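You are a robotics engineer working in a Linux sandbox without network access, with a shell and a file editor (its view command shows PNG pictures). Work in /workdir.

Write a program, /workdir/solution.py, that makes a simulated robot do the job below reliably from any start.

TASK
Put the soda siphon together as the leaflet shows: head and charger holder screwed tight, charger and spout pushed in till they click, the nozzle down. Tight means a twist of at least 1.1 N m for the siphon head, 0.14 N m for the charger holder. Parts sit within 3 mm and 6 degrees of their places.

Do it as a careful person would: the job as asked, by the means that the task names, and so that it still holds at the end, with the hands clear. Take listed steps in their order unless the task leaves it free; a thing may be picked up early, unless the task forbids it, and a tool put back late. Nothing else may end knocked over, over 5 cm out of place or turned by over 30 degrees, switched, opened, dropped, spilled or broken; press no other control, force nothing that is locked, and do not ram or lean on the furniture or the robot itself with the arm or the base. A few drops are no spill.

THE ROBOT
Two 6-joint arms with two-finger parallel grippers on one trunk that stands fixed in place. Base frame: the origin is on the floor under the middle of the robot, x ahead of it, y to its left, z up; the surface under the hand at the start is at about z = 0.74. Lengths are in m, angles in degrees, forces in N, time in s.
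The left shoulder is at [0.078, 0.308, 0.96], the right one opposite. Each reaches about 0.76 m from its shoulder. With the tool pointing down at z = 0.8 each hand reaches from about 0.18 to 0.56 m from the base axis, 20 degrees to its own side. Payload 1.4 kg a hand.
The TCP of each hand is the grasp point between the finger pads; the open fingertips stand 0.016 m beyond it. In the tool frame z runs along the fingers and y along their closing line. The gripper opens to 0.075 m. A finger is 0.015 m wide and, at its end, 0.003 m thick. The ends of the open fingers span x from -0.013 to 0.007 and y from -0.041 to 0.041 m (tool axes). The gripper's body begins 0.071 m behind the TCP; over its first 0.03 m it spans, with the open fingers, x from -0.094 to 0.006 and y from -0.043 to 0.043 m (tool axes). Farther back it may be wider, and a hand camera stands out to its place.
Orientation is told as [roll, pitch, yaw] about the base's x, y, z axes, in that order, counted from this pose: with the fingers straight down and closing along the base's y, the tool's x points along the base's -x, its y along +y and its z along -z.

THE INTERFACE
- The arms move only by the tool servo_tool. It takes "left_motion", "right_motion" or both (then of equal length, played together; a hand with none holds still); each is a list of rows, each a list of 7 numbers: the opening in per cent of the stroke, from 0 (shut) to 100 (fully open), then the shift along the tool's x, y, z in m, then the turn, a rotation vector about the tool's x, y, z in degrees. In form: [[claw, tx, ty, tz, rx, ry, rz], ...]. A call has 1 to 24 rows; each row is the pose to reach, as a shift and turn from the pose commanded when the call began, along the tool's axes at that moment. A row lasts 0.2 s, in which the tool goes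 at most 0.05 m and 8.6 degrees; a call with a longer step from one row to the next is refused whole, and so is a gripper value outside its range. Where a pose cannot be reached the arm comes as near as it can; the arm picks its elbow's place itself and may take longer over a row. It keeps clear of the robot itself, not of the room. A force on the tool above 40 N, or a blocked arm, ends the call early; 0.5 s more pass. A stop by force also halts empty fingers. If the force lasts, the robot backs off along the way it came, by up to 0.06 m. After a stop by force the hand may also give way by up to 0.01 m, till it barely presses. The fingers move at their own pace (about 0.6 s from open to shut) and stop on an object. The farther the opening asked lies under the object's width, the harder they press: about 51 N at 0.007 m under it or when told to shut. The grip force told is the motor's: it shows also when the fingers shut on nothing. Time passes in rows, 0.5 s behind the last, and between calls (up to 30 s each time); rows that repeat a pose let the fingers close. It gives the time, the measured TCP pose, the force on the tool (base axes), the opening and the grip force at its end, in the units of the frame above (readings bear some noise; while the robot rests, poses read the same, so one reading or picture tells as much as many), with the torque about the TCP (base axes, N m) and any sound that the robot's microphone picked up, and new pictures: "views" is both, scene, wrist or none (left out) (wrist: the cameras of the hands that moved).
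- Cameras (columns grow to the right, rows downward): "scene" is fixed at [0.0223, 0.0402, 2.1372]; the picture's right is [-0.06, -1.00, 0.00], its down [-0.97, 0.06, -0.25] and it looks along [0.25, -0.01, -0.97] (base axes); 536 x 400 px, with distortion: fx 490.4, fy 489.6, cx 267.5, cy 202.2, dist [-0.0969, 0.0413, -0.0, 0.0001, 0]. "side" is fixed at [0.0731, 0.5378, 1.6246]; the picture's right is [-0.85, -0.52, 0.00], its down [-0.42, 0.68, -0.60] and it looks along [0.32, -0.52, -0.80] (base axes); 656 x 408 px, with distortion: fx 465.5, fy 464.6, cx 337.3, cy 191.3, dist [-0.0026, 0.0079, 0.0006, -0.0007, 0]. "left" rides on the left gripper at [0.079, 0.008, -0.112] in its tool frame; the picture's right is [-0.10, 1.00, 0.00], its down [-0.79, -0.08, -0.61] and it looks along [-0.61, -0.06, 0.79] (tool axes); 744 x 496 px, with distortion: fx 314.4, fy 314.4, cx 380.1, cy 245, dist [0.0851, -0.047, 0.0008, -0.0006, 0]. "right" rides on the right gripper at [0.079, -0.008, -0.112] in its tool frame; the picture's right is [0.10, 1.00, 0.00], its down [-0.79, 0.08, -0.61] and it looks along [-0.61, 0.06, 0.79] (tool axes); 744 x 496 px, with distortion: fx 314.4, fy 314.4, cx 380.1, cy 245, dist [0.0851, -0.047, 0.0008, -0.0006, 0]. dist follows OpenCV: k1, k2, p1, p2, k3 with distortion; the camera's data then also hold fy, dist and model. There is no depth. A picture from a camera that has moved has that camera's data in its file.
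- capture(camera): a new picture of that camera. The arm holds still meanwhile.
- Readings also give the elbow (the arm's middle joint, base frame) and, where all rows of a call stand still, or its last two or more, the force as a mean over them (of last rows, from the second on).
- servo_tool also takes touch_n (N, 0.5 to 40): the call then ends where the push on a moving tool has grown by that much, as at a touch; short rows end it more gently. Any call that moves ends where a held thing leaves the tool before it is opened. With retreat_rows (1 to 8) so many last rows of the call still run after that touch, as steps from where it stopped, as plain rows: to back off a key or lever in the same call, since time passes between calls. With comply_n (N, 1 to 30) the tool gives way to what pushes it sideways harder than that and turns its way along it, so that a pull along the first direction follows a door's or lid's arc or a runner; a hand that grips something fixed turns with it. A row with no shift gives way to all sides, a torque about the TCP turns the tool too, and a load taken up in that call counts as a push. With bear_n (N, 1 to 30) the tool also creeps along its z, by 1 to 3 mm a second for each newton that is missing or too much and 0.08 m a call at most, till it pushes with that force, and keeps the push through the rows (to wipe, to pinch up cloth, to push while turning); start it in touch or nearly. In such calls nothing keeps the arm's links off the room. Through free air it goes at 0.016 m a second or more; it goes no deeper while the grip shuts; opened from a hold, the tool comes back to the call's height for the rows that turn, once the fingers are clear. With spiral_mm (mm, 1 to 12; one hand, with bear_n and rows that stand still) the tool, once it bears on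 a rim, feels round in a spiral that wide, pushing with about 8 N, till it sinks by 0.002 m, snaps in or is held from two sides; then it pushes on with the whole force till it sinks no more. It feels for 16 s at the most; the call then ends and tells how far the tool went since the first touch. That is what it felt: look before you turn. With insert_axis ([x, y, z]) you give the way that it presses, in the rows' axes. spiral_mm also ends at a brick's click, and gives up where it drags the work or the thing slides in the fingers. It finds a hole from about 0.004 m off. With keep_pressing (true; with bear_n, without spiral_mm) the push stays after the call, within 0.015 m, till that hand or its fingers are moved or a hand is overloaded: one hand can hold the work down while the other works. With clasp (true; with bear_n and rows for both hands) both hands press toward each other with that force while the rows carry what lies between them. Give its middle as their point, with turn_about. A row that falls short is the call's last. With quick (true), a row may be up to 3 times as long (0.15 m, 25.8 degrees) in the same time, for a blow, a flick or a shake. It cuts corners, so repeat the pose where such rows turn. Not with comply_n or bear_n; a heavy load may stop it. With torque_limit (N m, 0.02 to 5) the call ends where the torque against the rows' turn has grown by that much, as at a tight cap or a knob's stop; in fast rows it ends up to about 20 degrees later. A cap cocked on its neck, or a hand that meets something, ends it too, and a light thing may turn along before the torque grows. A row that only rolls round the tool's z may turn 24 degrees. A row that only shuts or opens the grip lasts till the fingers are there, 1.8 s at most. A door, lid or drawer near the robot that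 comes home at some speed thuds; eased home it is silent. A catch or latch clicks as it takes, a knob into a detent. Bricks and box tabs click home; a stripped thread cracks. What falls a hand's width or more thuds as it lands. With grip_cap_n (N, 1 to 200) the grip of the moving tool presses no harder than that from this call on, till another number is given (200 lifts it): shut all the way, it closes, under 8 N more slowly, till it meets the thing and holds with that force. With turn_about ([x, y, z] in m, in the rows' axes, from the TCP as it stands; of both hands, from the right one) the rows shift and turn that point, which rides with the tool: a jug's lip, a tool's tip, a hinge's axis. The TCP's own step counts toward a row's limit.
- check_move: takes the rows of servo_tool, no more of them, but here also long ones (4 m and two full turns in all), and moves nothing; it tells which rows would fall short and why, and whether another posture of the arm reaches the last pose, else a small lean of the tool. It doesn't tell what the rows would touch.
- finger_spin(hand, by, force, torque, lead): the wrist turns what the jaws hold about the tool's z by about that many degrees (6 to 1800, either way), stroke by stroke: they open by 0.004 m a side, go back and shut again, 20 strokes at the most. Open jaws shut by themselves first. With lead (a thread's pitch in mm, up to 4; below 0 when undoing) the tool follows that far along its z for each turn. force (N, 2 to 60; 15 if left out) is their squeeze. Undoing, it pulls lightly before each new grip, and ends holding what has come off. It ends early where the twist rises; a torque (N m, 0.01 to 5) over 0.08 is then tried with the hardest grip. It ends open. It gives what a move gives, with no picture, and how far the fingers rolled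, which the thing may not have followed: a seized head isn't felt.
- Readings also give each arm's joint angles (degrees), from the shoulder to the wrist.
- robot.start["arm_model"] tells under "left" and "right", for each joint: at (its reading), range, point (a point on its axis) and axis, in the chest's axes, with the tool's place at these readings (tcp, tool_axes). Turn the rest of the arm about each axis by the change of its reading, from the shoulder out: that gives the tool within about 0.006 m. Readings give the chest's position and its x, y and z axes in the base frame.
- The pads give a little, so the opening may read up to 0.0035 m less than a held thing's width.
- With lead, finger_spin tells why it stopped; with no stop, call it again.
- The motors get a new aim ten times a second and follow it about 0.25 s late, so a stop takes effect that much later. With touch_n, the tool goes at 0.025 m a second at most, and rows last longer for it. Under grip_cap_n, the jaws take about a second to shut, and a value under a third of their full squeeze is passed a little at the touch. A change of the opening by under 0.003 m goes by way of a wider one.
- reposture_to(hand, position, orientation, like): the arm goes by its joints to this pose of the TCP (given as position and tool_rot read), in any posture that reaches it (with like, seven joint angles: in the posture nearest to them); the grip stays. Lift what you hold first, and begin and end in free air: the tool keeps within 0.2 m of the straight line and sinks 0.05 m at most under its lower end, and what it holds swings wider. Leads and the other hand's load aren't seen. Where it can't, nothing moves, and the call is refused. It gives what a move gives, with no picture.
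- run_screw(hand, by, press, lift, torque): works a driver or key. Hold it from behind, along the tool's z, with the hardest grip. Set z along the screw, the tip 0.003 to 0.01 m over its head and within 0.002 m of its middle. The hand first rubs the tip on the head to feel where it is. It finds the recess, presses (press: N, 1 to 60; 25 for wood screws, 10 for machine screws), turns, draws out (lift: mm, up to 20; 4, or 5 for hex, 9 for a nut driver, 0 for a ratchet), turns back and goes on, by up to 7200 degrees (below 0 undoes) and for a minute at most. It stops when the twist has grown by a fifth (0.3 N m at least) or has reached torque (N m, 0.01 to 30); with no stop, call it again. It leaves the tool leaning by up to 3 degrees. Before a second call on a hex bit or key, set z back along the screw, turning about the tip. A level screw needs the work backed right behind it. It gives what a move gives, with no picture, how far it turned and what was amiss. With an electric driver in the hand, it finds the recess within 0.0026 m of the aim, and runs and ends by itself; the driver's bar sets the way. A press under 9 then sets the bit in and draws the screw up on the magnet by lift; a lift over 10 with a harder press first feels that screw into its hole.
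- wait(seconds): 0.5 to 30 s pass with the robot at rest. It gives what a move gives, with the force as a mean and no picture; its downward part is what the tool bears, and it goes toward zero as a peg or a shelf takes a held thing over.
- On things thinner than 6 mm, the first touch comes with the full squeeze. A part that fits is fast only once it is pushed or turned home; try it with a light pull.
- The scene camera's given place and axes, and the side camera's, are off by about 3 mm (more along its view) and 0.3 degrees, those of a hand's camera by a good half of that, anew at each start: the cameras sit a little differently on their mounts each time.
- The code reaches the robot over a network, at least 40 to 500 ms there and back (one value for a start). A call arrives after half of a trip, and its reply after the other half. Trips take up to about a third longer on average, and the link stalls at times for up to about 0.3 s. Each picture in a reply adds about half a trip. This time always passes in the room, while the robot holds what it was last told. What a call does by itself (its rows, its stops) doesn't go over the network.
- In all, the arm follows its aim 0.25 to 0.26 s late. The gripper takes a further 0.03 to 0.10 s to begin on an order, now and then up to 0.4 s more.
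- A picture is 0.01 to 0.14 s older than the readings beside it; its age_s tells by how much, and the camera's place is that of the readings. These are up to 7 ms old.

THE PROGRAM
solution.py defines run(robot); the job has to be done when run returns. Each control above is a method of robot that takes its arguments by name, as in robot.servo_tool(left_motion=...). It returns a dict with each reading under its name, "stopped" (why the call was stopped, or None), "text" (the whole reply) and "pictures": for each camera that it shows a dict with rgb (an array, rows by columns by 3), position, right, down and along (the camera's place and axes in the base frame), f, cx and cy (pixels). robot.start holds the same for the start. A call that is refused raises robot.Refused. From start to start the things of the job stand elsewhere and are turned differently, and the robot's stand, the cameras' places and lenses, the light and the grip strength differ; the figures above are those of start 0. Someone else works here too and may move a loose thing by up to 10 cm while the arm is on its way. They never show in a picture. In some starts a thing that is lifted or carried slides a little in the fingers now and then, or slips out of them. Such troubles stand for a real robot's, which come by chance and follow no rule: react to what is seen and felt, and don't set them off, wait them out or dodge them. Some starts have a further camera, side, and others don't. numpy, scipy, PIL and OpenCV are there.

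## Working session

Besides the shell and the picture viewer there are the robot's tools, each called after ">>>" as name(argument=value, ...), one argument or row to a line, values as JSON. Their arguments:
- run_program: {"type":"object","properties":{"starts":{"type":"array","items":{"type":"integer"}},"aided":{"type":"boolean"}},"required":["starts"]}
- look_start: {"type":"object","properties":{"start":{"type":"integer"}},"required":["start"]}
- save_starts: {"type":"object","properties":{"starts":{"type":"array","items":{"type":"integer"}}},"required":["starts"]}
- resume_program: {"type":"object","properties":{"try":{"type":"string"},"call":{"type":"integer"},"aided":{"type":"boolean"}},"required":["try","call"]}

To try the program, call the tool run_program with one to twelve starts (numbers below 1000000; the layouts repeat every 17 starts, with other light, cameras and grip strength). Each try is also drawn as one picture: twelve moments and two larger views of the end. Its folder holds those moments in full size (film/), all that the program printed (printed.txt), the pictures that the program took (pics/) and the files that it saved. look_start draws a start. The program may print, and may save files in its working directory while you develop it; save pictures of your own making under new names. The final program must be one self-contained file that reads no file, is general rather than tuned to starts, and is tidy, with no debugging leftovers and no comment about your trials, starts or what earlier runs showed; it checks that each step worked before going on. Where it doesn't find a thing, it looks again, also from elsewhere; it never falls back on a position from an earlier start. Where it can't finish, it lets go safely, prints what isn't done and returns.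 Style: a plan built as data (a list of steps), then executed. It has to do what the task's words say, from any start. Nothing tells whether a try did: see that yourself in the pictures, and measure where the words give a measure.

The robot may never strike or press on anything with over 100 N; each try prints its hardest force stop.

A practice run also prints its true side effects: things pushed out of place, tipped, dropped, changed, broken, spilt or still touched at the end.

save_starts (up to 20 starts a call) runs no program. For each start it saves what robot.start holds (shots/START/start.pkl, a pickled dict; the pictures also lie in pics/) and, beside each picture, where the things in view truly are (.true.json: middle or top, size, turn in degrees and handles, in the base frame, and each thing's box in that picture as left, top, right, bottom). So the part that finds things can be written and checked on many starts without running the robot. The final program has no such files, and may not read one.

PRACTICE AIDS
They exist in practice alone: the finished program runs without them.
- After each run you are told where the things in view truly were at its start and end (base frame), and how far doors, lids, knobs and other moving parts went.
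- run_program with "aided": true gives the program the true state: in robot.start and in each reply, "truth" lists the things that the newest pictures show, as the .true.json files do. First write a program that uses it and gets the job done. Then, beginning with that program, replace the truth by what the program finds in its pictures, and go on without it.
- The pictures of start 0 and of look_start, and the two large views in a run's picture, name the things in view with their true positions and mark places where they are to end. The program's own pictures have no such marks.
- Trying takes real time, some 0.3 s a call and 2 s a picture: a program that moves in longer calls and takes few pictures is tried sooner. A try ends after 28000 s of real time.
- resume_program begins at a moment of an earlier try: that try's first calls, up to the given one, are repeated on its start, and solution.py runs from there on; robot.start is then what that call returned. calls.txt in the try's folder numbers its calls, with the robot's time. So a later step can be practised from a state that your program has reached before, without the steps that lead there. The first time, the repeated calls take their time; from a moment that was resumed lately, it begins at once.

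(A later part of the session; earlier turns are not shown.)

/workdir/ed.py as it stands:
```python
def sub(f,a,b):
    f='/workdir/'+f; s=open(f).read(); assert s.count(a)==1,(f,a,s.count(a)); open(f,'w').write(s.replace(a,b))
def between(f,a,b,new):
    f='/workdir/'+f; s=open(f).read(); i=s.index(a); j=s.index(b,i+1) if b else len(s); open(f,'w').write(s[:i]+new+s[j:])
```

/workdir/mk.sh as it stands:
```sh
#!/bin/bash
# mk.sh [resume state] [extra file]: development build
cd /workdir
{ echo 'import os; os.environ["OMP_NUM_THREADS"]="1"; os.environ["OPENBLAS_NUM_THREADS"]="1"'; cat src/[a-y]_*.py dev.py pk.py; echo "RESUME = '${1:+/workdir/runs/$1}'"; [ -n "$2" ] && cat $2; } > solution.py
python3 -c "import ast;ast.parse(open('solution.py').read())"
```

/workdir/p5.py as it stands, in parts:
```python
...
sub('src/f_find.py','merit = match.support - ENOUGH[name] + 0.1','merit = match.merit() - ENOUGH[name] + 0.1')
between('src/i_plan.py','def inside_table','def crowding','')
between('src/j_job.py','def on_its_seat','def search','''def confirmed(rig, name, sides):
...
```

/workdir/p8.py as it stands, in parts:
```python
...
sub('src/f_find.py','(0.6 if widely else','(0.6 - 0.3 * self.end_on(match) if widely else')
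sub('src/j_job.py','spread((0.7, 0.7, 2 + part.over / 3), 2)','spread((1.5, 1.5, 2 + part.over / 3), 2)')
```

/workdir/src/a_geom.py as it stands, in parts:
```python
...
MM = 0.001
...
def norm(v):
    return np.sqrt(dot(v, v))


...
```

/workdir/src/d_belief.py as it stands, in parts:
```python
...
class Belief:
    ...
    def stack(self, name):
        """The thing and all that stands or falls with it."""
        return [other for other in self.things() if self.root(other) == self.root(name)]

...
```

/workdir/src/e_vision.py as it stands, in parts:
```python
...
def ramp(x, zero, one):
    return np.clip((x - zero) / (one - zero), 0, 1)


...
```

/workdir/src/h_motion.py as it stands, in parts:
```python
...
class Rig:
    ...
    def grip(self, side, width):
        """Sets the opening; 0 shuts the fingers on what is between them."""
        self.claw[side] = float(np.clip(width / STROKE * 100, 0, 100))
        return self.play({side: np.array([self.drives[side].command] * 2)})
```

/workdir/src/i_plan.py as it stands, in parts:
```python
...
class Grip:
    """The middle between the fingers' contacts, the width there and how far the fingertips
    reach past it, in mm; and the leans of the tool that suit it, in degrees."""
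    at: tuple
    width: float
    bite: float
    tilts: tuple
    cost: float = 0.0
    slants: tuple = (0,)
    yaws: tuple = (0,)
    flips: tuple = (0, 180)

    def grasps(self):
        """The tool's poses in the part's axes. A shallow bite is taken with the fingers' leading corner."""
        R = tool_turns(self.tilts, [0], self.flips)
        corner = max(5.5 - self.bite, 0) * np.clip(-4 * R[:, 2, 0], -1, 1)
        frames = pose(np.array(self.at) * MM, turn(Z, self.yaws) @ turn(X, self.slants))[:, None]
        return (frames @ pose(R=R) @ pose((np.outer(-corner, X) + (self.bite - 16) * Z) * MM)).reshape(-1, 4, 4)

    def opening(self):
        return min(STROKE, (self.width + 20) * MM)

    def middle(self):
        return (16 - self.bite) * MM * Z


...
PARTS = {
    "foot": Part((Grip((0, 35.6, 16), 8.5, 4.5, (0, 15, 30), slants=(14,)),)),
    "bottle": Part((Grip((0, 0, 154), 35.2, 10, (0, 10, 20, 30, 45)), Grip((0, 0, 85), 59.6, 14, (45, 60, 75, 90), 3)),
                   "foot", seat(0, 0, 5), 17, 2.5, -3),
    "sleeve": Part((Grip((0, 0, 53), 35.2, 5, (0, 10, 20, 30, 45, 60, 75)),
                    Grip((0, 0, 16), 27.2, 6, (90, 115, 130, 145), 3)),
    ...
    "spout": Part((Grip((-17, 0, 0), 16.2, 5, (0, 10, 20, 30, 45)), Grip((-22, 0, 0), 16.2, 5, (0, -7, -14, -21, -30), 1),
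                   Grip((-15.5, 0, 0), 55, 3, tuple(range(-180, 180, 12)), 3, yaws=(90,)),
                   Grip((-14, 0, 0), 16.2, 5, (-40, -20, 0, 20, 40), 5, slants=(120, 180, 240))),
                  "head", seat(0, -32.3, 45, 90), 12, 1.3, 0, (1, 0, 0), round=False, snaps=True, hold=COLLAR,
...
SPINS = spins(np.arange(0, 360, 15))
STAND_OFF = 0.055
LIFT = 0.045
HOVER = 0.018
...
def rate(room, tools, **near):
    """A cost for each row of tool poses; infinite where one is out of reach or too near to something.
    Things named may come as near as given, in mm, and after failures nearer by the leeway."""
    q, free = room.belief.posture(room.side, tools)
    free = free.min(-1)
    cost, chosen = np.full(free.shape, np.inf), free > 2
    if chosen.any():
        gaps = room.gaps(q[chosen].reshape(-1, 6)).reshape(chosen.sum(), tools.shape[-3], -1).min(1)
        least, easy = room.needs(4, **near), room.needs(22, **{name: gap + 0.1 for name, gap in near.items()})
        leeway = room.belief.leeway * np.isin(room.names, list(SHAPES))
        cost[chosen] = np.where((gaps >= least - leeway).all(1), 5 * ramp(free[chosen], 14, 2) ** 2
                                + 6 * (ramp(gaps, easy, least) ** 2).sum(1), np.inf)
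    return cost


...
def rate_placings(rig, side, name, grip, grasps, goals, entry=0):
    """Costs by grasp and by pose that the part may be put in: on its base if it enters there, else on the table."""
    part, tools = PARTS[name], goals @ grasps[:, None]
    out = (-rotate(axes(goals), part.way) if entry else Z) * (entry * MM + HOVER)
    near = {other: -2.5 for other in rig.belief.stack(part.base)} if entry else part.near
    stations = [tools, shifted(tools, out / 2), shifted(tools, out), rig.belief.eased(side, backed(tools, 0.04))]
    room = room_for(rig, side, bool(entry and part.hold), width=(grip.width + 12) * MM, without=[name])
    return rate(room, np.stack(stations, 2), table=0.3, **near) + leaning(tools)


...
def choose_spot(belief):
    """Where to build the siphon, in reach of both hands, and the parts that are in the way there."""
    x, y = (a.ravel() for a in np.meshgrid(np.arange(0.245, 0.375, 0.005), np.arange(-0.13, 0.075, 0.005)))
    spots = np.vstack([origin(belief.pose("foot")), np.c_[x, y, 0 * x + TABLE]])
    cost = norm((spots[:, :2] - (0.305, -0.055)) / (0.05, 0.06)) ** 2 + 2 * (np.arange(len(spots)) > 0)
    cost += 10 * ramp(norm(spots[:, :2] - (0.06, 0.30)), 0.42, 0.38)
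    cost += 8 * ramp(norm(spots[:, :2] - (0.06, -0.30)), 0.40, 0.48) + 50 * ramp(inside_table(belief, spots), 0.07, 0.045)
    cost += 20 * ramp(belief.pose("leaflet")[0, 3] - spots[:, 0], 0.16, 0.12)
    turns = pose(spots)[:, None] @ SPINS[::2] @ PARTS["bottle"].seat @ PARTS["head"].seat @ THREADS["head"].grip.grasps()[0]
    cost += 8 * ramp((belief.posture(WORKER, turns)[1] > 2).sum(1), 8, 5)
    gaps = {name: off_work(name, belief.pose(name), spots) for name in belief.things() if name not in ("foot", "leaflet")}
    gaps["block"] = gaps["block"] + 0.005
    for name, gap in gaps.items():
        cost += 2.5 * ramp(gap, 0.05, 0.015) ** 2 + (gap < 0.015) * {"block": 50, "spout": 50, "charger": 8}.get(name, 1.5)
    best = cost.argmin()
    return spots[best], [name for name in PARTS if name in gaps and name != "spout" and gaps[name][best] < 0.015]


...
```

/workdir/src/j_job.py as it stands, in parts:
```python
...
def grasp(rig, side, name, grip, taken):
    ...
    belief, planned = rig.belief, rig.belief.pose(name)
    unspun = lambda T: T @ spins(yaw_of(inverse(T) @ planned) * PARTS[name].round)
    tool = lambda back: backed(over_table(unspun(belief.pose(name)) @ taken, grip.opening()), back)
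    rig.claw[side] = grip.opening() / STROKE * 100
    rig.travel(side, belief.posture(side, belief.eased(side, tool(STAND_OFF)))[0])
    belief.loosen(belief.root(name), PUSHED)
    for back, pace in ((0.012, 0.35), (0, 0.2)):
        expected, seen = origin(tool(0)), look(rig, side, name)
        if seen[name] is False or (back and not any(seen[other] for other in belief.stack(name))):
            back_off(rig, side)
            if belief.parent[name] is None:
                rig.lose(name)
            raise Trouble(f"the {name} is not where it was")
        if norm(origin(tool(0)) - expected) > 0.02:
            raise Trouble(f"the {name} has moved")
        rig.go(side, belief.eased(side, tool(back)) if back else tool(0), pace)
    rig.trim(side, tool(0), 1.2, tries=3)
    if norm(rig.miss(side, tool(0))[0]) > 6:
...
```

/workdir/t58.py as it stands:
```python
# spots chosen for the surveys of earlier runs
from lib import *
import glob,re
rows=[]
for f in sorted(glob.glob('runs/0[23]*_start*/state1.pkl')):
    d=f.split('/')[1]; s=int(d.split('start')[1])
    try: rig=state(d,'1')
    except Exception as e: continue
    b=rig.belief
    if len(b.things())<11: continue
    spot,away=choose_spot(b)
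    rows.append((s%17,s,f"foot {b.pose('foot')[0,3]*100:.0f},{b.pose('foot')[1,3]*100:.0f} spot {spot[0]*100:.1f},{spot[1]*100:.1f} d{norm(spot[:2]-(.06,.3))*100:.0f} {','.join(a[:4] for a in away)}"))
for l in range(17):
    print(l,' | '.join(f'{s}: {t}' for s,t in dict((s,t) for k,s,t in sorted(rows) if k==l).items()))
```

View /workdir/v.png

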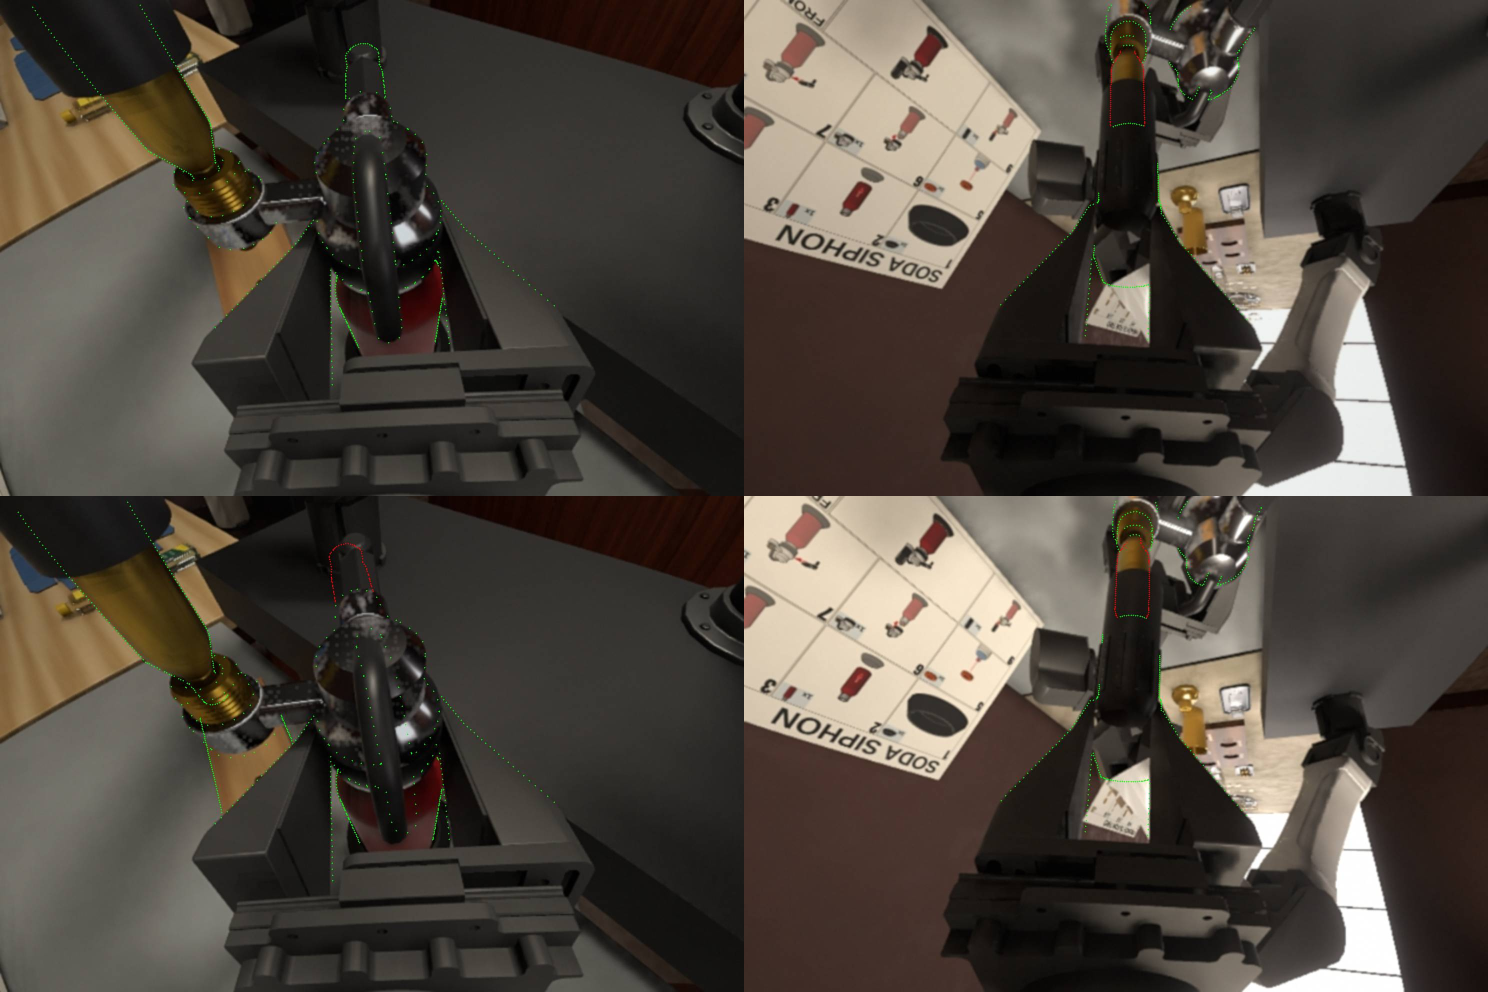

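```bash
cd /workdir; cat > e.py <<'E'
from ed import *
sub('src/i_plan.py','''    cost += 10 * ramp(norm(spots[:, :2] - (0.06, 0.30)), 0.42, 0.38)
''','''    cost += 10 * ramp(norm(spots[:, :2] - (0.06, 0.30)), 0.42, 0.38) + 20 * ramp(spots[:, 0], 0.245, 0.205)
''')
sub('src/i_plan.py','''    Things named may come as near as given, in mm, and after failures nearer by the leeway."""''','''    Things named may come as near as given, in mm. After failures they may come nearer by the leeway,
    and chance has a say, so that another way gets tried."""''')
sub('src/i_plan.py','''                                + 6 * (ramp(gaps, easy, least) ** 2).sum(1), np.inf)
    return cost
''','''                                + 6 * (ramp(gaps, easy, least) ** 2).sum(1), np.inf)
    return cost + CHANCE.random(cost.shape) * room.belief.leeway / MM
''')
sub('src/i_plan.py','''STAND_OFF = 0.055
''','''CHANCE = np.random.default_rng(0)
STAND_OFF = 0.055
''')
sub('src/j_job.py','''        if seen[name] is False or (back and not any(seen[other] for other in belief.stack(name))):
''','''        if seen[name] is False or (back and belief.leeway < 3 * MM and not any(seen[other] for other in belief.stack(name))):
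''')
E
PYTHONPATH=. python3 e.py; ./mk.sh; python3 t58.py | grep "^11\|^13"; python3 t17.py 11; n=$(grep -n "after call 541" runs/036_start74/log.txt | cut -d: -f1); sed -n "$((n-26)),$((n))p" runs/036_start74/log.txt | sed 's/ T\[[^]]*\]//g; s/  */ /g' | cut -c1-190
```

```text
11 28: foot 22,-10 spot 24.5,-9.5 d44  | 79: foot 22,-10 spot 24.5,-9.5 d44 
13 13: foot 27,-5 spot 30.5,-5.5 d43  | 47: foot 27,-5 spot 30.5,-5.5 d43  | 64: foot 27,-5 spot 30.5,-5.5 d43 
11 spot 24,-9 mv foot l0.9>24,-9 | bott l-0:0 slee r-0:0 tube r-60:4 gask l-10:1 head r10:1 H0.3@-129/76 S[175, 210, 230, 235, 115, 150] yaw -42 H0.5@-132/72 (inf) mv spou r3.1>25,-30 spou r10:1 char r10:1 hold r20:2 S[230]  5s
 charger in hand [-37.9 0.3 37.6] ax [ 48.9 -0.4 -29.8] to seat [-4.4 1.5 12.8] 0.6deg sd [0.3 0.4 0.3] ERR [ 0.8 -1.3 -0.4] tilt 0/4
 #525 1021s servo r n4 p[ 379.1 -58. 1010.6] F[ 6.6 -0.5 -0.3] w15.7/58 
 go miss [ 0.6 -0.1 0.1] 0.4deg
 #526 1022s servo r n3 p[ 378.9 -58.2 1011.2] F[ 6.3 0.1 -0.6] w15.7/57 
 trim True in 2 miss [0.3 0. 0.8] 0.4deg
 #527 1024s servo r n6 p[ 378.1 -58.5 1004.5] F[-0.5 -0.9 3.7] w15.7/57 
 #528 1030s servo r n24 p[ 375.8 -58.2 1004.2] F[7.1 0.1 0.2] w15.7/57 
 #529 1031s servo r n3 p[ 377. -58.3 1003.8] F[-5.5 -1. 0.6] w15.7/57 
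 PUSH charger calls 3 miss [-1.6 0.7 5.6] to seat [-1.8 0. 7.6]
 #530 LOOK l charger=True,bottle=None left+0.42/0 bloc+0.78/0 hold+0.64/0 char+0.47/1 head+0.46/0 spou+0.54/0
 charger in hand [-37.4 -0.1 37.9] ax [ 48.8 -0.2 -30.1] to seat [-2.6 0.3 8. ] 1.6deg sd [0.5 0.7 0.4] ERR [ 0.9 -1.1 -2.3] tilt 2/6
 #531 LOOK r charger=True,bottle=None righ+0.32/0 char+0.24/1 head+0.45/1 spou+0.70/1
 charger in hand [-37.7 0.1 37.8] ax [ 48.9 -0.1 -29.8] to seat [-2.5 0. 7.9] 1.3deg sd [0.5 0.6 0.4] ERR [ 0.9 -1.2 -2.4] tilt 1/6
 #532 1034s servo l n4 p[329.2 -25.8 909.8] F[3.8 0.9 0.2] w50.6/57 r n4 p[ 378.3 -57.9 1003.9] F[-5.6 -0.5 2.7] w15.7/57 
 #533 1035s servo l n4 p[329.4 -25.8 909.8] F[ 1.1 0.7 -0.2] w50.6/57 r n4 p[ 379.4 -58. 1002.6] F[-6. -0.3 6. ] w15.7/58 
 #534 1036s servo l n4 p[329.7 -25.7 909.8] F[3.7 0.8 0. ] w50.6/57 r n4 p[ 379.9 -57.9 1001.7] F[-5.4 -0.2 8.8] w15.7/58 
 #535 1038s servo l n4 p[329.7 -25.6 909.7] F[ 0.8 0.1 -0.2] w50.6/57 r n4 p[ 380.4 -58. 1001.1] F[-5.2 -0.1 12.2] w15.7/58 
 #536 1039s servo l n4 p[329.7 -25.7 909.7] F[ 3.1 0.4 -0.8] w50.8/57 r n4 p[ 380.8 -58.4 1000.2] F[-1.2 -0.5 15.3] w15.7/57 
 #537 1041s servo l n4 p[329.9 -25.9 909.6] F[ 2.2 -0.2 -0.8] w50.8/57 r n4 p[381.1 -58.5 999.4] F[-3.7 -0.3 18.1] w15.7/57 
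 #538 1043s servo l n9 p[329.7 -25.8 909.7] F[ 1.8 0.4 -0.1] w50.8/57 r n9 p[ 381.2 -58.2 1004.6] F[ 0.4 -0.1 0.7] w15.7/57 
 #539 1045s servo r n6 p[ 378.8 -58.5 1023.7] F[-0.1 -0.2 -3.7] w15.7/57 
 go miss [ 0.1 -0.3 -0.7] 0.8deg
 #540 LOOK l charger=True,bottle=None left+0.50/1 bloc+0.77/0 hold+0.55/1 char+0.49/2 head+0.46/1 spou+0.54/1
 charger in hand [-37.5 -0. 38.2] ax [ 48.7 -0. -30.1] to seat [-1.3 0.2 27. ] 1.2deg sd [0.4 0.7 0.4] ERR [ 0.2 -0.4 -1.3] tilt 1/5
 #541 LOOK r charger=None,bottle=None righ+0.31/0 char?0.19/0 head+0.49/1 spou+0.71/1
 charger in hand [-37.5 -0.1 38.3] ax [ 48.7 0. -30.2] to seat [-1. -0.1 26.8] 1.2deg sd [0.4 0.5 0.4] ERR [ 0.4 -0.7 -1.5] tilt 1/5
!! TROUBLE after call 541: the charger does not click < fit insert press_home
```

```bash
cd /workdir; cat > e.py <<'E'
from ed import *
sub('src/i_plan.py','''    reach past it, in mm; and the leans of the tool that suit it, in degrees."""''','''    reach past it, in mm; the leans of the tool that suit it, in degrees; and whether the part fits its base so held."""''')
sub('src/i_plan.py','''    flips: tuple = (0, 180)
''','''    flips: tuple = (0, 180)
    fits: bool = True
''')
sub('src/i_plan.py','3, yaws=(90,)),\n                   Grip((-14','3, yaws=(90,), fits=False),\n                   Grip((-14')
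sub('src/i_plan.py','''    part, tools = PARTS[name], goals @ grasps[:, None]
''','''    part, tools = PARTS[name], goals @ grasps[:, None]
    if entry and not grip.fits:
        return np.full(tools.shape[:2], np.inf)
''')
E
PYTHONPATH=. python3 e.py; ./mk.sh; python3 t17.py 3 7
```

```text
 3 spot 34,-10 mv foot l0.9>34,-10 | bott r-0:0 slee r-10:1 (inf) mv tube r2.3>44,-1 tube l-70:3 gask l20:1 head r10:1 H1.3@-120/76 S[190, 220, 230, 100, 130, 160] yaw -33 H0.5@-123/72 spou r-0:2 char r20:1 hold r-45:3 S[200]  6s
 7 spot 28,-7 mv tube l0.1>32,12 mv foot l0.9>28,-7 | bott l-0:1 slee r-0:1 tube l80:3 gask r-10:1 head r-10:5 H0.2@-123/76 S[180, 210, 230, 235, 120, 150] yaw -36 H0.5@-126/72 spou r10:1 char r10:1 hold r30:3 S[225]  5s
```

>>> run_program(
  starts=[80,81,82,83,84,85,86,87,88,89,90,96],
  aided=true,
)

```text
start 80: the program ran to its end; ended at 2655 s after 479 calls; force stops 0; side effects: none; picture: runs/037_start80/film.png
truly, at the start (base frame, m): siphon foot middle [0.367, 0.061, 0.751], turned 56.0 degrees; siphon bottle middle [0.322, 0.281, 0.822], turned 61.0 degrees; neck sleeve middle [0.415, 0.174, 0.768], turned 78.0 degrees; riser tube middle [0.22, -0.171, 0.75], turned 12.0 degrees; head gasket middle [0.206, 0.267, 0.743], turned 169.0 degrees; siphon head middle [0.405, -0.139, 0.774], turned 59.0 degrees; siphon spout middle [0.284, -0.182, 0.778], turned -92.0 degrees; soda charger middle [0.253, 0.006, 0.772], turned -38.0 degrees; charger holder middle [0.301, -0.309, 0.777], turned 121.0 degrees; drying block middle [0.283, -0.132, 0.76], turned -92.0 degrees; leaflet middle [0.594, 0.03, 0.873], turned -90.0 degrees; gold strainer lid middle [0.315, 0.53, 0.764], turned -90.0 degrees; gold shaker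 cap middle [0.41, 0.53, 0.751], turned -90.0 degrees
truly, at the end (base frame, m): siphon foot middle [0.346, -0.011, 0.751], turned -77.0 degrees; siphon bottle middle [0.346, -0.011, 0.827], turned -45.0 degrees; neck sleeve middle [0.346, -0.011, 0.888], turned -97.0 degrees; riser tube middle [0.346, -0.012, 0.851], turned 73.0 degrees; head gasket middle [0.346, -0.012, 0.924], turned -105.0 degrees; siphon head middle [0.463, -0.062, 0.768], turned -137.0 degrees; siphon spout middle [0.284, -0.182, 0.778], turned -92.0 degrees; soda charger middle [0.253, 0.006, 0.772], turned -38.0 degrees; charger holder middle [0.301, -0.309, 0.777], turned 121.0 degrees; gold strainer lid middle [0.315, 0.53, 0.764], turned -90.0 degrees; garnish tin middle [0.195, -0.49, 0.752], turned -90.0 degrees; gold shaker cap middle [0.41, 0.53, 0.751], turned -90.0 degrees; drying block middle [0.283, -0.132, 0.76], turned -92.0 degrees; gold shaker tin middle [0.315, 0.635, 0.795], turned -90.0 degrees; syrup flask middle [0.265, -0.576, 0.751], turned -93.0 degrees; gin flask middle [0.125, -0.574, 0.751], turned -86.0 degrees
truly, parts that move: blue pizza box inner wall turns from 90 (shut) to 0 (open) degrees: 0 at the start, 0 to 0 on the way, 0 at the end; blue pizza box wall top turns from 90 (shut) to 0 (open) degrees: -0 at the start, -0 to -0 on the way, -0 at the end
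#75 the bottle does not go in
#201 the head has slipped out of the fingers
#211 the head is not where it was
#221 the head is not where it was
#263 the head is nowhere to be seen
#309 the head is nowhere to be seen
#327 the hand does not get to the head
#342 the head has slipped out of the fingers
#383 the head is nowhere to be seen
#430 the head is nowhere to be seen
#479 the head is nowhere to be seen
FAILED 6 fit ['head']

start 81: the program ran to its end; ended at 1257 s after 595 calls; force stops 0; side effects: none; picture: runs/037_start81/film.png
truly, at the start (base frame, m): siphon foot middle [0.273, -0.053, 0.751], turned -178.0 degrees; siphon bottle middle [0.332, 0.1, 0.822], turned -17.0 degrees; neck sleeve middle [0.254, 0.093, 0.768], turned 16.0 degrees; riser tube middle [0.422, -0.013, 0.75], turned 7.0 degrees; head gasket middle [0.427, -0.11, 0.743], turned 165.0 degrees; siphon head middle [0.417, -0.4, 0.774], turned -160.0 degrees; siphon spout middle [0.327, -0.285, 0.778], turned -63.0 degrees; soda charger middle [0.2, -0.3, 0.772], turned -37.0 degrees; charger holder middle [0.185, -0.235, 0.777], turned -86.0 degrees; drying block middle [0.302, -0.241, 0.76], turned -63.0 degrees; leaflet middle [0.586, -0.058, 0.873], turned -93.0 degrees; garnish tin middle [0.195, -0.59, 0.752], turned -90.0 degrees
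truly, at the end (base frame, m): siphon foot middle [0.3, -0.057, 0.751], turned 156.0 degrees; siphon bottle middle [0.3, -0.058, 0.827], turned -26.0 degrees; neck sleeve middle [0.3, -0.058, 0.888], turned -6.0 degrees; riser tube middle [0.3, -0.058, 0.851], turned -153.0 degrees; head gasket middle [0.3, -0.059, 0.924], turned -125.0 degrees; siphon head middle [0.324, -0.058, 0.932], turned -34.0 degrees; siphon spout middle [0.273, -0.099, 0.933], turned -34.0 degrees; charger holder middle [0.343, -0.087, 0.977], turned 77.0 degrees; drying block middle [0.305, -0.242, 0.76], turned -62.0 degrees; gold strainer lid middle [0.315, 0.43, 0.764], turned -90.0 degrees; ice block middle [0.21, 0.47, 0.757], turned -96.0 degrees; gold shaker tin middle [0.315, 0.535, 0.795], turned -90.0 degrees; ice dish middle [0.21, 0.5, 0.744], turned -90.0 degrees; gold shaker cap middle [0.41, 0.43, 0.751], turned -90.0 degrees; ice block middle [0.21, 0.53, 0.757], turned -82.0 degrees; garnish tin middle [0.195, -0.59, 0.752], turned -90.0 degrees
#416 the charger misses its place
#445 the charger misses its place

start 82: the program ran to its end; ended at 1368 s after 605 calls; force stops 0; side effects: none; picture: runs/037_start82/film.png
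truly, at the start (base frame, m): siphon foot middle [0.413, 0.052, 0.751], turned -97.0 degrees; siphon bottle middle [0.494, 0.183, 0.822], turned -94.0 degrees; neck sleeve middle [0.309, -0.025, 0.768], turned -124.0 degrees; riser tube middle [0.522, -0.021, 0.75], turned -19.0 degrees; head gasket middle [0.41, 0.251, 0.743], turned -179.0 degrees; siphon head middle [0.471, -0.222, 0.774], turned -165.0 degrees; siphon spout middle [0.343, -0.271, 0.778], turned -100.0 degrees; soda charger middle [0.456, -0.413, 0.772], turned -63.0 degrees; charger holder middle [0.387, -0.339, 0.777], turned 84.0 degrees; drying block middle [0.349, -0.221, 0.76], turned -100.0 degrees; leaflet middle [0.695, -0.094, 0.873], turned -90.0 degrees; gold strainer lid middle [0.415, 0.43, 0.764], turned -90.0 degrees; garnish tin middle [0.295, -0.59, 0.752], turned -90.0 degrees; ice block middle [0.31, 0.47, 0.757], turned -96.0 degrees
truly, at the end (base frame, m): siphon foot middle [0.322, -0.02, 0.751], turned -109.0 degrees; siphon bottle middle [0.322, -0.02, 0.827], turned -59.0 degrees; neck sleeve middle [0.322, -0.02, 0.888], turned 111.0 degrees; riser tube middle [0.323, -0.02, 0.851], turned 126.0 degrees; head gasket middle [0.323, -0.02, 0.924], turned -170.0 degrees; siphon head middle [0.346, -0.017, 0.932], turned -26.0 degrees; siphon spout middle [0.3, -0.064, 0.933], turned -26.0 degrees; soda charger middle [0.368, -0.043, 0.977], turned -101.0 degrees; charger holder middle [0.369, -0.043, 0.977], turned 49.0 degrees; ice block middle [0.31, 0.47, 0.757], turned -96.0 degrees; drying block middle [0.352, -0.222, 0.76], turned -98.0 degrees; gold strainer lid middle [0.415, 0.43, 0.764], turned -90.0 degrees; ice dish middle [0.31, 0.5, 0.744], turned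 -90.0 degrees; ice block middle [0.31, 0.53, 0.757], turned -82.0 degrees; gold shaker tin middle [0.415, 0.535, 0.795], turned -90.0 degrees; garnish tin middle [0.295, -0.59, 0.752], turned -90.0 degrees
truly, parts that move: blue pizza box inner wall turns from 90 (shut) to 0 (open) degrees: 0 at the start, 0 to 0 on the way, 0 at the end; blue pizza box left front ear turns from 90 (shut) to 0 (open) degrees: -0 at the start, -0 to -0 on the way, -0 at the end; blue pizza box wall top turns from 90 (shut) to 0 (open) degrees: -0 at the start, -0 to -0 on the way, -0 at the end
#23 the sleeve is not where it was

start 83: the program ran to its end; ended at 1157 s after 554 calls; force stops 0; side effects: none; picture: runs/037_start83/film.png
truly, at the start (base frame, m): siphon foot middle [0.397, 0.108, 0.751], turned 67.0 degrees; siphon bottle middle [0.283, 0.077, 0.822], turned -76.0 degrees; neck sleeve middle [0.202, 0.062, 0.768], turned -29.0 degrees; riser tube middle [0.358, -0.043, 0.75], turned 71.0 degrees; head gasket middle [0.208, 0.166, 0.743], turned 58.0 degrees; siphon head middle [0.439, -0.217, 0.774], turned 170.0 degrees; siphon spout middle [0.292, -0.22, 0.778], turned -90.0 degrees; soda charger middle [0.253, -0.28, 0.772], turned 77.0 degrees; charger holder middle [0.238, -0.006, 0.777], turned 72.0 degrees; drying block middle [0.29, -0.17, 0.76], turned -90.0 degrees; leaflet middle [0.583, 0.104, 0.873], turned -90.0 degrees; gold strainer lid middle [0.315, 0.53, 0.764], turned -90.0 degrees
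truly, at the end (base frame, m): siphon foot middle [0.333, -0.028, 0.751], turned 150.0 degrees; siphon bottle middle [0.333, -0.029, 0.827], turned -161.0 degrees; neck sleeve middle [0.333, -0.029, 0.888], turned -164.0 degrees; riser tube middle [0.333, -0.029, 0.851], turned 42.0 degrees; siphon head middle [0.357, -0.027, 0.932], turned -30.0 degrees; siphon spout middle [0.308, -0.071, 0.933], turned -30.0 degrees; soda charger middle [0.378, -0.055, 0.977], turned 155.0 degrees; charger holder middle [0.378, -0.055, 0.977], turned 5.0 degrees; garnish tin middle [0.195, -0.49, 0.752], turned -90.0 degrees; drying block middle [0.292, -0.169, 0.76], turned -89.0 degrees; gold strainer lid middle [0.315, 0.53, 0.764], turned -90.0 degrees; ice block middle [0.21, 0.57, 0.757], turned -96.0 degrees; syrup flask middle [0.265, -0.576, 0.751], turned -93.0 degrees; gold shaker cap middle [0.41, 0.53, 0.751], turned -90.0 degrees; gold shaker tin middle [0.315, 0.635, 0.795], turned -90.0 degrees; gin flask middle [0.125, -0.574, 0.751], turned -86.0 degrees
truly, parts that move: blue pizza box inner wall turns from 90 (shut) to 0 (open) degrees: 0 at the start, 0 to 0 on the way, 0 at the end; blue pizza box wall top turns from 90 (shut) to 0 (open) degrees: -0 at the start, -0 to -0 on the way, -0 at the end

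start 84: the program ran to its end; ended at 1056 s after 526 calls; force stops 0; side effects: siphon holder is still touched; siphon holder does not stay where it was left; siphon charger does not stay where it was left; siphon head does not stay where it was left; picture: runs/037_start84/film.png
truly, at the start (base frame, m): siphon foot middle [0.343, 0.187, 0.751], turned 98.0 degrees; siphon bottle middle [0.389, -0.168, 0.822], turned 79.0 degrees; neck sleeve middle [0.39, -0.078, 0.768], turned 82.0 degrees; riser tube middle [0.494, 0.001, 0.75], turned 6.0 degrees; head gasket middle [0.334, -0.069, 0.743], turned -165.0 degrees; siphon head middle [0.458, -0.316, 0.774], turned -115.0 degrees; siphon spout middle [0.355, -0.356, 0.778], turned -90.0 degrees; soda charger middle [0.298, -0.162, 0.772], turned 167.0 degrees; charger holder middle [0.561, -0.336, 0.777], turned 120.0 degrees; drying block middle [0.353, -0.306, 0.76], turned -90.0 degrees; gold strainer lid middle [0.365, 0.43, 0.764], turned -90.0 degrees; leaflet middle [0.644, -0.07, 0.873], turned -90.0 degrees; gold shaker cap middle [0.46, 0.43, 0.751], turned -90.0 degrees; ice block middle [0.26, 0.47, 0.757], turned -96.0 degrees
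truly, at the end (base frame, m): siphon foot middle [0.355, -0.03, 0.751], turned -127.0 degrees; siphon bottle middle [0.336, 0.074, 0.787], turned 59.0 degrees; neck sleeve middle [0.292, 0.113, 0.801], turned -135.0 degrees; riser tube middle [0.318, 0.09, 0.79], turned 45.0 degrees; head gasket middle [0.266, 0.138, 0.809], turned -126.0 degrees; siphon head middle [0.247, 0.125, 0.819], turned -136.0 degrees; siphon spout middle [0.26, 0.16, 0.766], turned -137.0 degrees; soda charger middle [0.193, 0.138, 0.808], turned 4.0 degrees; charger holder middle [0.192, 0.138, 0.809], turned 24.0 degrees; drying block middle [0.354, -0.306, 0.76], turned -90.0 degrees; gold strainer lid middle [0.365, 0.43, 0.764], turned -90.0 degrees; gold shaker tin middle [0.365, 0.535, 0.795], turned -90.0 degrees; ice dish middle [0.26, 0.5, 0.744], turned -90.0 degrees; gold shaker cap middle [0.46, 0.43, 0.751], turned -90.0 degrees; garnish tin middle [0.245, -0.59, 0.752], turned -90.0 degrees; syrup flask middle [0.315, -0.676, 0.751], turned -93.0 degrees
truly, parts that move: blue pizza box inner wall turns from 90 (shut) to 0 (open) degrees: 0 at the start, 0 to 0 on the way, 0 at the end
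#33 the gasket cannot be put down as it is held

start 85: the program ran to its end; ended at 1505 s after 706 calls; force stops 0; side effects: none; picture: runs/037_start85/film.png
truly, at the start (base frame, m): siphon foot middle [0.489, -0.088, 0.751], turned 30.0 degrees; siphon bottle middle [0.423, 0.121, 0.822], turned 33.0 degrees; neck sleeve middle [0.487, 0.026, 0.768], turned -180.0 degrees; riser tube middle [0.552, 0.033, 0.75], turned -172.0 degrees; head gasket middle [0.537, 0.142, 0.743], turned 130.0 degrees; siphon head middle [0.352, -0.027, 0.774], turned 160.0 degrees; siphon spout middle [0.319, -0.327, 0.778], turned -104.0 degrees; soda charger middle [0.485, -0.351, 0.772], turned 150.0 degrees; charger holder middle [0.517, -0.209, 0.777], turned -31.0 degrees; drying block middle [0.329, -0.278, 0.76], turned -104.0 degrees; gold strainer lid middle [0.415, 0.43, 0.764], turned -90.0 degrees
truly, at the end (base frame, m): siphon foot middle [0.313, -0.124, 0.751], turned 172.0 degrees; siphon bottle middle [0.312, -0.124, 0.827], turned 39.0 degrees; neck sleeve middle [0.311, -0.124, 0.888], turned -37.0 degrees; riser tube middle [0.312, -0.124, 0.851], turned -21.0 degrees; siphon head middle [0.336, -0.126, 0.932], turned -38.0 degrees; siphon spout middle [0.282, -0.163, 0.933], turned -38.0 degrees; soda charger middle [0.353, -0.156, 0.977], turned 88.0 degrees; charger holder middle [0.353, -0.156, 0.977], turned -68.0 degrees; drying block middle [0.33, -0.279, 0.76], turned -103.0 degrees; gold strainer lid middle [0.415, 0.43, 0.764], turned -90.0 degrees; ice dish middle [0.31, 0.5, 0.744], turned -90.0 degrees; garnish tin middle [0.295, -0.59, 0.752], turned -90.0 degrees; gold shaker tin middle [0.415, 0.535,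 0.795], turned -90.0 degrees; gold shaker cap middle [0.51, 0.43, 0.751], turned -90.0 degrees; gin flask middle [0.225, -0.674, 0.751], turned -86.0 degrees; syrup flask middle [0.365, -0.676, 0.751], turned -93.0 degrees
#188 the head cannot be put down as it is held
#445 the head binds before it is down

start 86: the program ran to its end; ended at 1163 s after 577 calls; force stops 0; side effects: none; picture: runs/037_start86/film.png
truly, at the start (base frame, m): siphon foot middle [0.402, 0.065, 0.751], turned -123.0 degrees; siphon bottle middle [0.341, 0.203, 0.822], turned 44.0 degrees; neck sleeve middle [0.324, -0.047, 0.768], turned 25.0 degrees; riser tube middle [0.366, -0.161, 0.827], turned 62.0 degrees; head gasket middle [0.364, 0.323, 0.743], turned 93.0 degrees; siphon head middle [0.469, -0.163, 0.774], turned 173.0 degrees; siphon spout middle [0.353, -0.231, 0.778], turned -92.0 degrees; soda charger middle [0.375, -0.046, 0.772], turned -41.0 degrees; charger holder middle [0.489, -0.279, 0.777], turned -12.0 degrees; drying block middle [0.353, -0.181, 0.76], turned -92.0 degrees; leaflet middle [0.644, 0.03, 0.873], turned -90.0 degrees; garnish tin middle [0.245, -0.49, 0.752], turned -90.0 degrees
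truly, at the end (base frame, m): siphon foot middle [0.273, -0.044, 0.751], turned -168.0 degrees; siphon bottle middle [0.272, -0.044, 0.827], turned -122.0 degrees; neck sleeve middle [0.272, -0.044, 0.888], turned -75.0 degrees; riser tube middle [0.273, -0.044, 0.851], turned -155.0 degrees; head gasket middle [0.272, -0.044, 0.924], turned -47.0 degrees; siphon head middle [0.296, -0.044, 0.932], turned -33.0 degrees; siphon spout middle [0.245, -0.085, 0.933], turned -33.0 degrees; soda charger middle [0.315, -0.073, 0.977], turned -55.0 degrees; charger holder middle [0.316, -0.072, 0.977], turned -21.0 degrees; garnish tin middle [0.245, -0.49, 0.752], turned -90.0 degrees; drying block middle [0.353, -0.181, 0.76], turned -92.0 degrees; gold strainer lid middle [0.365, 0.53, 0.764], turned -90.0 degrees; ice block middle [0.26, 0.57, 0.757], turned -96.0 degrees; syrup flask middle [0.315, -0.576, 0.751], turned -93.0 degrees; gin flask middle [0.175, -0.574, 0.751], turned -86.0 degrees; ice dish middle [0.26, 0.6, 0.744], turned -90.0 degrees
truly, parts that move: blue pizza box inner wall turns from 90 (shut) to 0 (open) degrees: 0 at the start, 0 to 0 on the way, 0 at the end; blue pizza box wall top turns from 90 (shut) to 0 (open) degrees: -0 at the start, -0 to -0 on the way, -0 at the end
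#181 the head has moved

start 87: the program ran to its end; ended at 1243 s after 606 calls; force stops 0; side effects: none; picture: runs/037_start87/film.png
truly, at the start (base frame, m): siphon foot middle [0.394, 0.05, 0.751], turned 170.0 degrees; siphon bottle middle [0.31, -0.058, 0.822], turned -79.0 degrees; neck sleeve middle [0.278, -0.142, 0.768], turned 81.0 degrees; riser tube middle [0.257, -0.264, 0.75], turned -25.0 degrees; head gasket middle [0.334, 0.186, 0.743], turned 144.0 degrees; siphon head middle [0.577, -0.432, 0.774], turned -59.0 degrees; siphon spout middle [0.447, -0.257, 0.778], turned -60.0 degrees; soda charger middle [0.433, -0.103, 0.772], turned -167.0 degrees; charger holder middle [0.365, -0.344, 0.777], turned -28.0 degrees; drying block middle [0.42, -0.215, 0.76], turned -60.0 degrees; gold strainer lid middle [0.365, 0.38, 0.764], turned -90.0 degrees; leaflet middle [0.639, -0.12, 0.873], turned -91.0 degrees; gold shaker cap middle [0.46, 0.38, 0.751], turned -90.0 degrees; ice block middle [0.26, 0.42, 0.757], turned -96.0 degrees; ice dish middle [0.26, 0.45, 0.744], turned -90.0 degrees; gold shaker tin middle [0.365, 0.485, 0.795], turned -90.0 degrees
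truly, at the end (base frame, m): siphon foot middle [0.318, -0.043, 0.751], turned 138.0 degrees; siphon bottle middle [0.317, -0.044, 0.827], turned -61.0 degrees; riser tube middle [0.318, -0.044, 0.851], turned 152.0 degrees; head gasket middle [0.317, -0.044, 0.924], turned 140.0 degrees; siphon head middle [0.341, -0.043, 0.932], turned -31.0 degrees; siphon spout middle [0.292, -0.086, 0.933], turned -31.0 degrees; soda charger middle [0.361, -0.07, 0.977], turned 138.0 degrees; charger holder middle [0.362, -0.07, 0.977], turned -102.0 degrees; ice block middle [0.26, 0.42, 0.757], turned -96.0 degrees; gold strainer lid middle [0.365, 0.38, 0.764], turned -90.0 degrees; gold shaker tin middle [0.365, 0.485, 0.795], turned -90.0 degrees; ice block middle [0.26, 0.48, 0.757], turned -82.0 degrees; ice dish middle [0.26, 0.45, 0.744], turned -90.0 degrees; drying block middle [0.419, -0.214, 0.76], turned -59.0 degrees; gold shaker cap middle [0.46, 0.38, 0.751], turned -90.0 degrees; garnish tin middle [0.245, -0.64, 0.752], turned -90.0 degrees
#193 the head is not where it was

start 88: the program ran to its end; ended at 1166 s after 570 calls; force stops 0; side effects: none; picture: runs/037_start88/film.png
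truly, at the start (base frame, m): siphon foot middle [0.407, -0.029, 0.751], turned 4.0 degrees; siphon bottle middle [0.268, 0.033, 0.822], turned 55.0 degrees; neck sleeve middle [0.371, 0.107, 0.768], turned 118.0 degrees; riser tube middle [0.223, -0.098, 0.75], turned -41.0 degrees; head gasket middle [0.342, 0.198, 0.743], turned 116.0 degrees; siphon head middle [0.353, -0.268, 0.774], turned -84.0 degrees; siphon spout middle [0.238, -0.321, 0.778], turned -83.0 degrees; soda charger middle [0.441, -0.341, 0.772], turned 72.0 degrees; charger holder middle [0.441, -0.143, 0.777], turned -25.0 degrees; drying block middle [0.23, -0.272, 0.76], turned -83.0 degrees; leaflet middle [0.594, -0.07, 0.873], turned -90.0 degrees; gold strainer lid middle [0.315, 0.43, 0.764], turned -90.0 degrees; gold shaker cap middle [0.41, 0.43, 0.751], turned -90.0 degrees
truly, at the end (base frame, m): siphon foot middle [0.341, -0.101, 0.751], turned -76.0 degrees; siphon bottle middle [0.342, -0.101, 0.827], turned 18.0 degrees; neck sleeve middle [0.342, -0.102, 0.888], turned 144.0 degrees; riser tube middle [0.342, -0.101, 0.851], turned 20.0 degrees; head gasket middle [0.342, -0.101, 0.924], turned -178.0 degrees; siphon head middle [0.366, -0.1, 0.932], turned -31.0 degrees; siphon spout middle [0.317, -0.143, 0.933], turned -31.0 degrees; soda charger middle [0.387, -0.128, 0.977], turned -19.0 degrees; charger holder middle [0.387, -0.128, 0.977], turned -25.0 degrees; drying block middle [0.231, -0.271, 0.76], turned -82.0 degrees; gold strainer lid middle [0.315, 0.43, 0.764], turned -90.0 degrees; gold shaker tin middle [0.315, 0.535, 0.795], turned -90.0 degrees; gold shaker cap middle [0.41, 0.43, 0.751], turned -90.0 degrees; garnish tin middle [0.195, -0.59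, 0.752], turned -90.0 degrees; syrup flask middle [0.265, -0.676, 0.751], turned -93.0 degrees; gin flask middle [0.125, -0.674, 0.751], turned -86.0 degrees

start 89: the program ran to its end; ended at 1387 s after 596 calls; force stops 0; side effects: none; picture: runs/037_start89/film.png
truly, at the start (base frame, m): siphon foot middle [0.364, -0.025, 0.751], turned -167.0 degrees; siphon bottle middle [0.482, 0.119, 0.822], turned 11.0 degrees; neck sleeve middle [0.265, -0.057, 0.768], turned 164.0 degrees; riser tube middle [0.513, -0.473, 0.75], turned -177.0 degrees; head gasket middle [0.276, 0.126, 0.743], turned -23.0 degrees; siphon head middle [0.46, -0.204, 0.774], turned -73.0 degrees; siphon spout middle [0.351, -0.302, 0.778], turned -90.0 degrees; soda charger middle [0.347, -0.11, 0.772], turned 10.0 degrees; charger holder middle [0.232, -0.269, 0.777], turned -88.0 degrees; drying block middle [0.349, -0.252, 0.76], turned -90.0 degrees; leaflet middle [0.644, -0.12, 0.873], turned -90.0 degrees; gold strainer lid middle [0.365, 0.38, 0.764], turned -90.0 degrees; ice block middle [0.26, 0.42, 0.757], turned -96.0 degrees; garnish tin middle [0.245, -0.64, 0.752], turned -90.0 degrees; gold shaker cap middle [0.46, 0.38, 0.751], turned -90.0 degrees
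truly, at the end (base frame, m): siphon foot middle [0.269, -0.06, 0.751], turned 145.0 degrees; siphon bottle middle [0.269, -0.061, 0.827], turned 140.0 degrees; neck sleeve middle [0.269, -0.061, 0.888], turned -92.0 degrees; riser tube middle [0.269, -0.061, 0.851], turned 149.0 degrees; head gasket middle [0.268, -0.061, 0.924], turned 9.0 degrees; siphon head middle [0.293, -0.061, 0.932], turned -32.0 degrees; siphon spout middle [0.243, -0.103, 0.933], turned -32.0 degrees; soda charger middle [0.313, -0.089, 0.977], turned 146.0 degrees; charger holder middle [0.313, -0.089, 0.977], turned -151.0 degrees; ice block middle [0.26, 0.42, 0.757], turned -96.0 degrees; gold strainer lid middle [0.365, 0.38, 0.764], turned -90.0 degrees; ice dish middle [0.26, 0.45, 0.744], turned -90.0 degrees; drying block middle [0.351, -0.252, 0.76], turned -89.0 degrees; gold shaker tin middle [0.365, 0.485, 0.795], turned -90.0 degrees; garnish tin middle [0.245, -0.64, 0.752], turned -90.0 degrees

start 90: the program ran to its end; ended at 1427 s after 637 calls; force stops 0; side effects: none; picture: runs/037_start90/film.png
truly, at the start (base frame, m): siphon foot middle [0.409, 0.031, 0.751], turned -72.0 degrees; siphon bottle middle [0.534, 0.123, 0.822], turned 100.0 degrees; neck sleeve middle [0.36, -0.153, 0.768], turned -111.0 degrees; riser tube middle [0.274, -0.19, 0.75], turned -162.0 degrees; head gasket middle [0.29, 0.146, 0.743], turned -115.0 degrees; siphon head middle [0.277, -0.017, 0.774], turned 13.0 degrees; siphon spout middle [0.342, -0.32, 0.778], turned -90.0 degrees; soda charger middle [0.306, -0.136, 0.772], turned 157.0 degrees; charger holder middle [0.258, -0.379, 0.777], turned 77.0 degrees; drying block middle [0.34, -0.27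, 0.76], turned -90.0 degrees; leaflet middle [0.638, -0.19, 0.873], turned -93.0 degrees; garnish tin middle [0.245, -0.59, 0.752], turned -90.0 degrees; syrup flask middle [0.315, -0.676, 0.751], turned -93.0 degrees; gold strainer lid middle [0.365, 0.43, 0.764], turned -90.0 degrees
truly, at the end (base frame, m): siphon foot middle [0.375, -0.056, 0.751], turned 122.0 degrees; siphon bottle middle [0.375, -0.057, 0.827], turned 27.0 degrees; neck sleeve middle [0.375, -0.057, 0.888], turned 168.0 degrees; riser tube middle [0.375, -0.057, 0.851], turned 18.0 degrees; head gasket middle [0.375, -0.057, 0.924], turned 136.0 degrees; siphon head middle [0.399, -0.053, 0.932], turned -23.0 degrees; siphon spout middle [0.356, -0.102, 0.933], turned -23.0 degrees; soda charger middle [0.423, -0.077, 0.977], turned -48.0 degrees; charger holder middle [0.423, -0.077, 0.977], turned -167.0 degrees; drying block middle [0.34, -0.27, 0.76], turned -90.0 degrees; ice block middle [0.26, 0.47, 0.757], turned -96.0 degrees; gold strainer lid middle [0.365, 0.43, 0.764], turned -90.0 degrees; ice dish middle [0.26, 0.5, 0.744], turned -90.0 degrees; gold shaker tin middle [0.365, 0.535, 0.795], turned -90.0 degrees; ice block middle [0.26, 0.53, 0.757], turned -82.0 degrees; gold shaker cap middle [0.46, 0.43, 0.751], turned -90.0 degrees
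truly, parts that move: blue pizza box inner wall turns from 90 (shut) to 0 (open) degrees: 0 at the start, 0 to 0 on the way, 0 at the end; blue pizza box wall top turns from 90 (shut) to 0 (open) degrees: -0 at the start, -0 to -0 on the way, -0 at the end
#388 the charger is not where it was
#436 the charger misses its place

start 96: the program ran to its end; ended at 1369 s after 572 calls; force stops 0; side effects: none; picture: runs/037_start96/film.png
truly, at the start (base frame, m): siphon foot middle [0.22, -0.098, 0.751], turned 108.0 degrees; siphon bottle middle [0.213, 0.127, 0.822], turned 163.0 degrees; neck sleeve middle [0.325, -0.073, 0.768], turned 138.0 degrees; riser tube middle [0.433, -0.106, 0.75], turned -30.0 degrees; head gasket middle [0.342, 0.176, 0.743], turned -55.0 degrees; siphon head middle [0.418, -0.339, 0.774], turned 25.0 degrees; siphon spout middle [0.224, -0.312, 0.778], turned -110.0 degrees; soda charger middle [0.327, -0.368, 0.772], turned 6.0 degrees; charger holder middle [0.263, -0.464, 0.777], turned -57.0 degrees; gold strainer lid middle [0.315, 0.38, 0.764], turned -90.0 degrees; gold shaker tin middle [0.315, 0.485, 0.795], turned -90.0 degrees; drying block middle [0.24, -0.264, 0.76], turned -110.0 degrees; gold shaker cap middle [0.41, 0.38, 0.751], turned -90.0 degrees; ice block middle [0.21, 0.42, 0.757], turned -96.0 degrees; ice dish middle [0.21, 0.45, 0.744], turned -90.0 degrees; ice block middle [0.21, 0.48, 0.757], turned -82.0 degrees
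truly, at the end (base frame, m): siphon foot middle [0.243, -0.083, 0.751], turned 68.0 degrees; siphon bottle middle [0.243, -0.082, 0.827], turned -119.0 degrees; neck sleeve middle [0.242, -0.082, 0.888], turned -144.0 degrees; riser tube middle [0.242, -0.082, 0.851], turned -92.0 degrees; head gasket middle [0.242, -0.082, 0.924], turned -25.0 degrees; siphon head middle [0.266, -0.084, 0.932], turned -37.0 degrees; siphon spout middle [0.213, -0.122, 0.933], turned -37.0 degrees; soda charger middle [0.284, -0.114, 0.977], turned 152.0 degrees; charger holder middle [0.284, -0.114, 0.977], turned -27.0 degrees; drying block middle [0.242, -0.265, 0.76], turned -109.0 degrees; gold strainer lid middle [0.315, 0.38, 0.764], turned -90.0 degrees; ice block middle [0.21, 0.42, 0.757], turned -96.0 degrees; gold shaker tin middle [0.315, 0.485, 0.795], turned -90.0 degrees; ice block middle [0.21, 0.48, 0.757], turned -82.0 degrees; ice dish middle [0.21, 0.45, 0.744], turned -90.0 degrees; gold shaker cap middle [0.41, 0.38, 0.751], turned -90.0 degrees
truly, parts that move: blue pizza box inner wall turns from 90 (shut) to 0 (open) degrees: 0 at the start, 0 to 0 on the way, 0 at the end; blue pizza box left front ear turns from 90 (shut) to 0 (open) degrees: -0 at the start, -0 to -0 on the way, -0 at the end
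#168 the gasket misses its place
```

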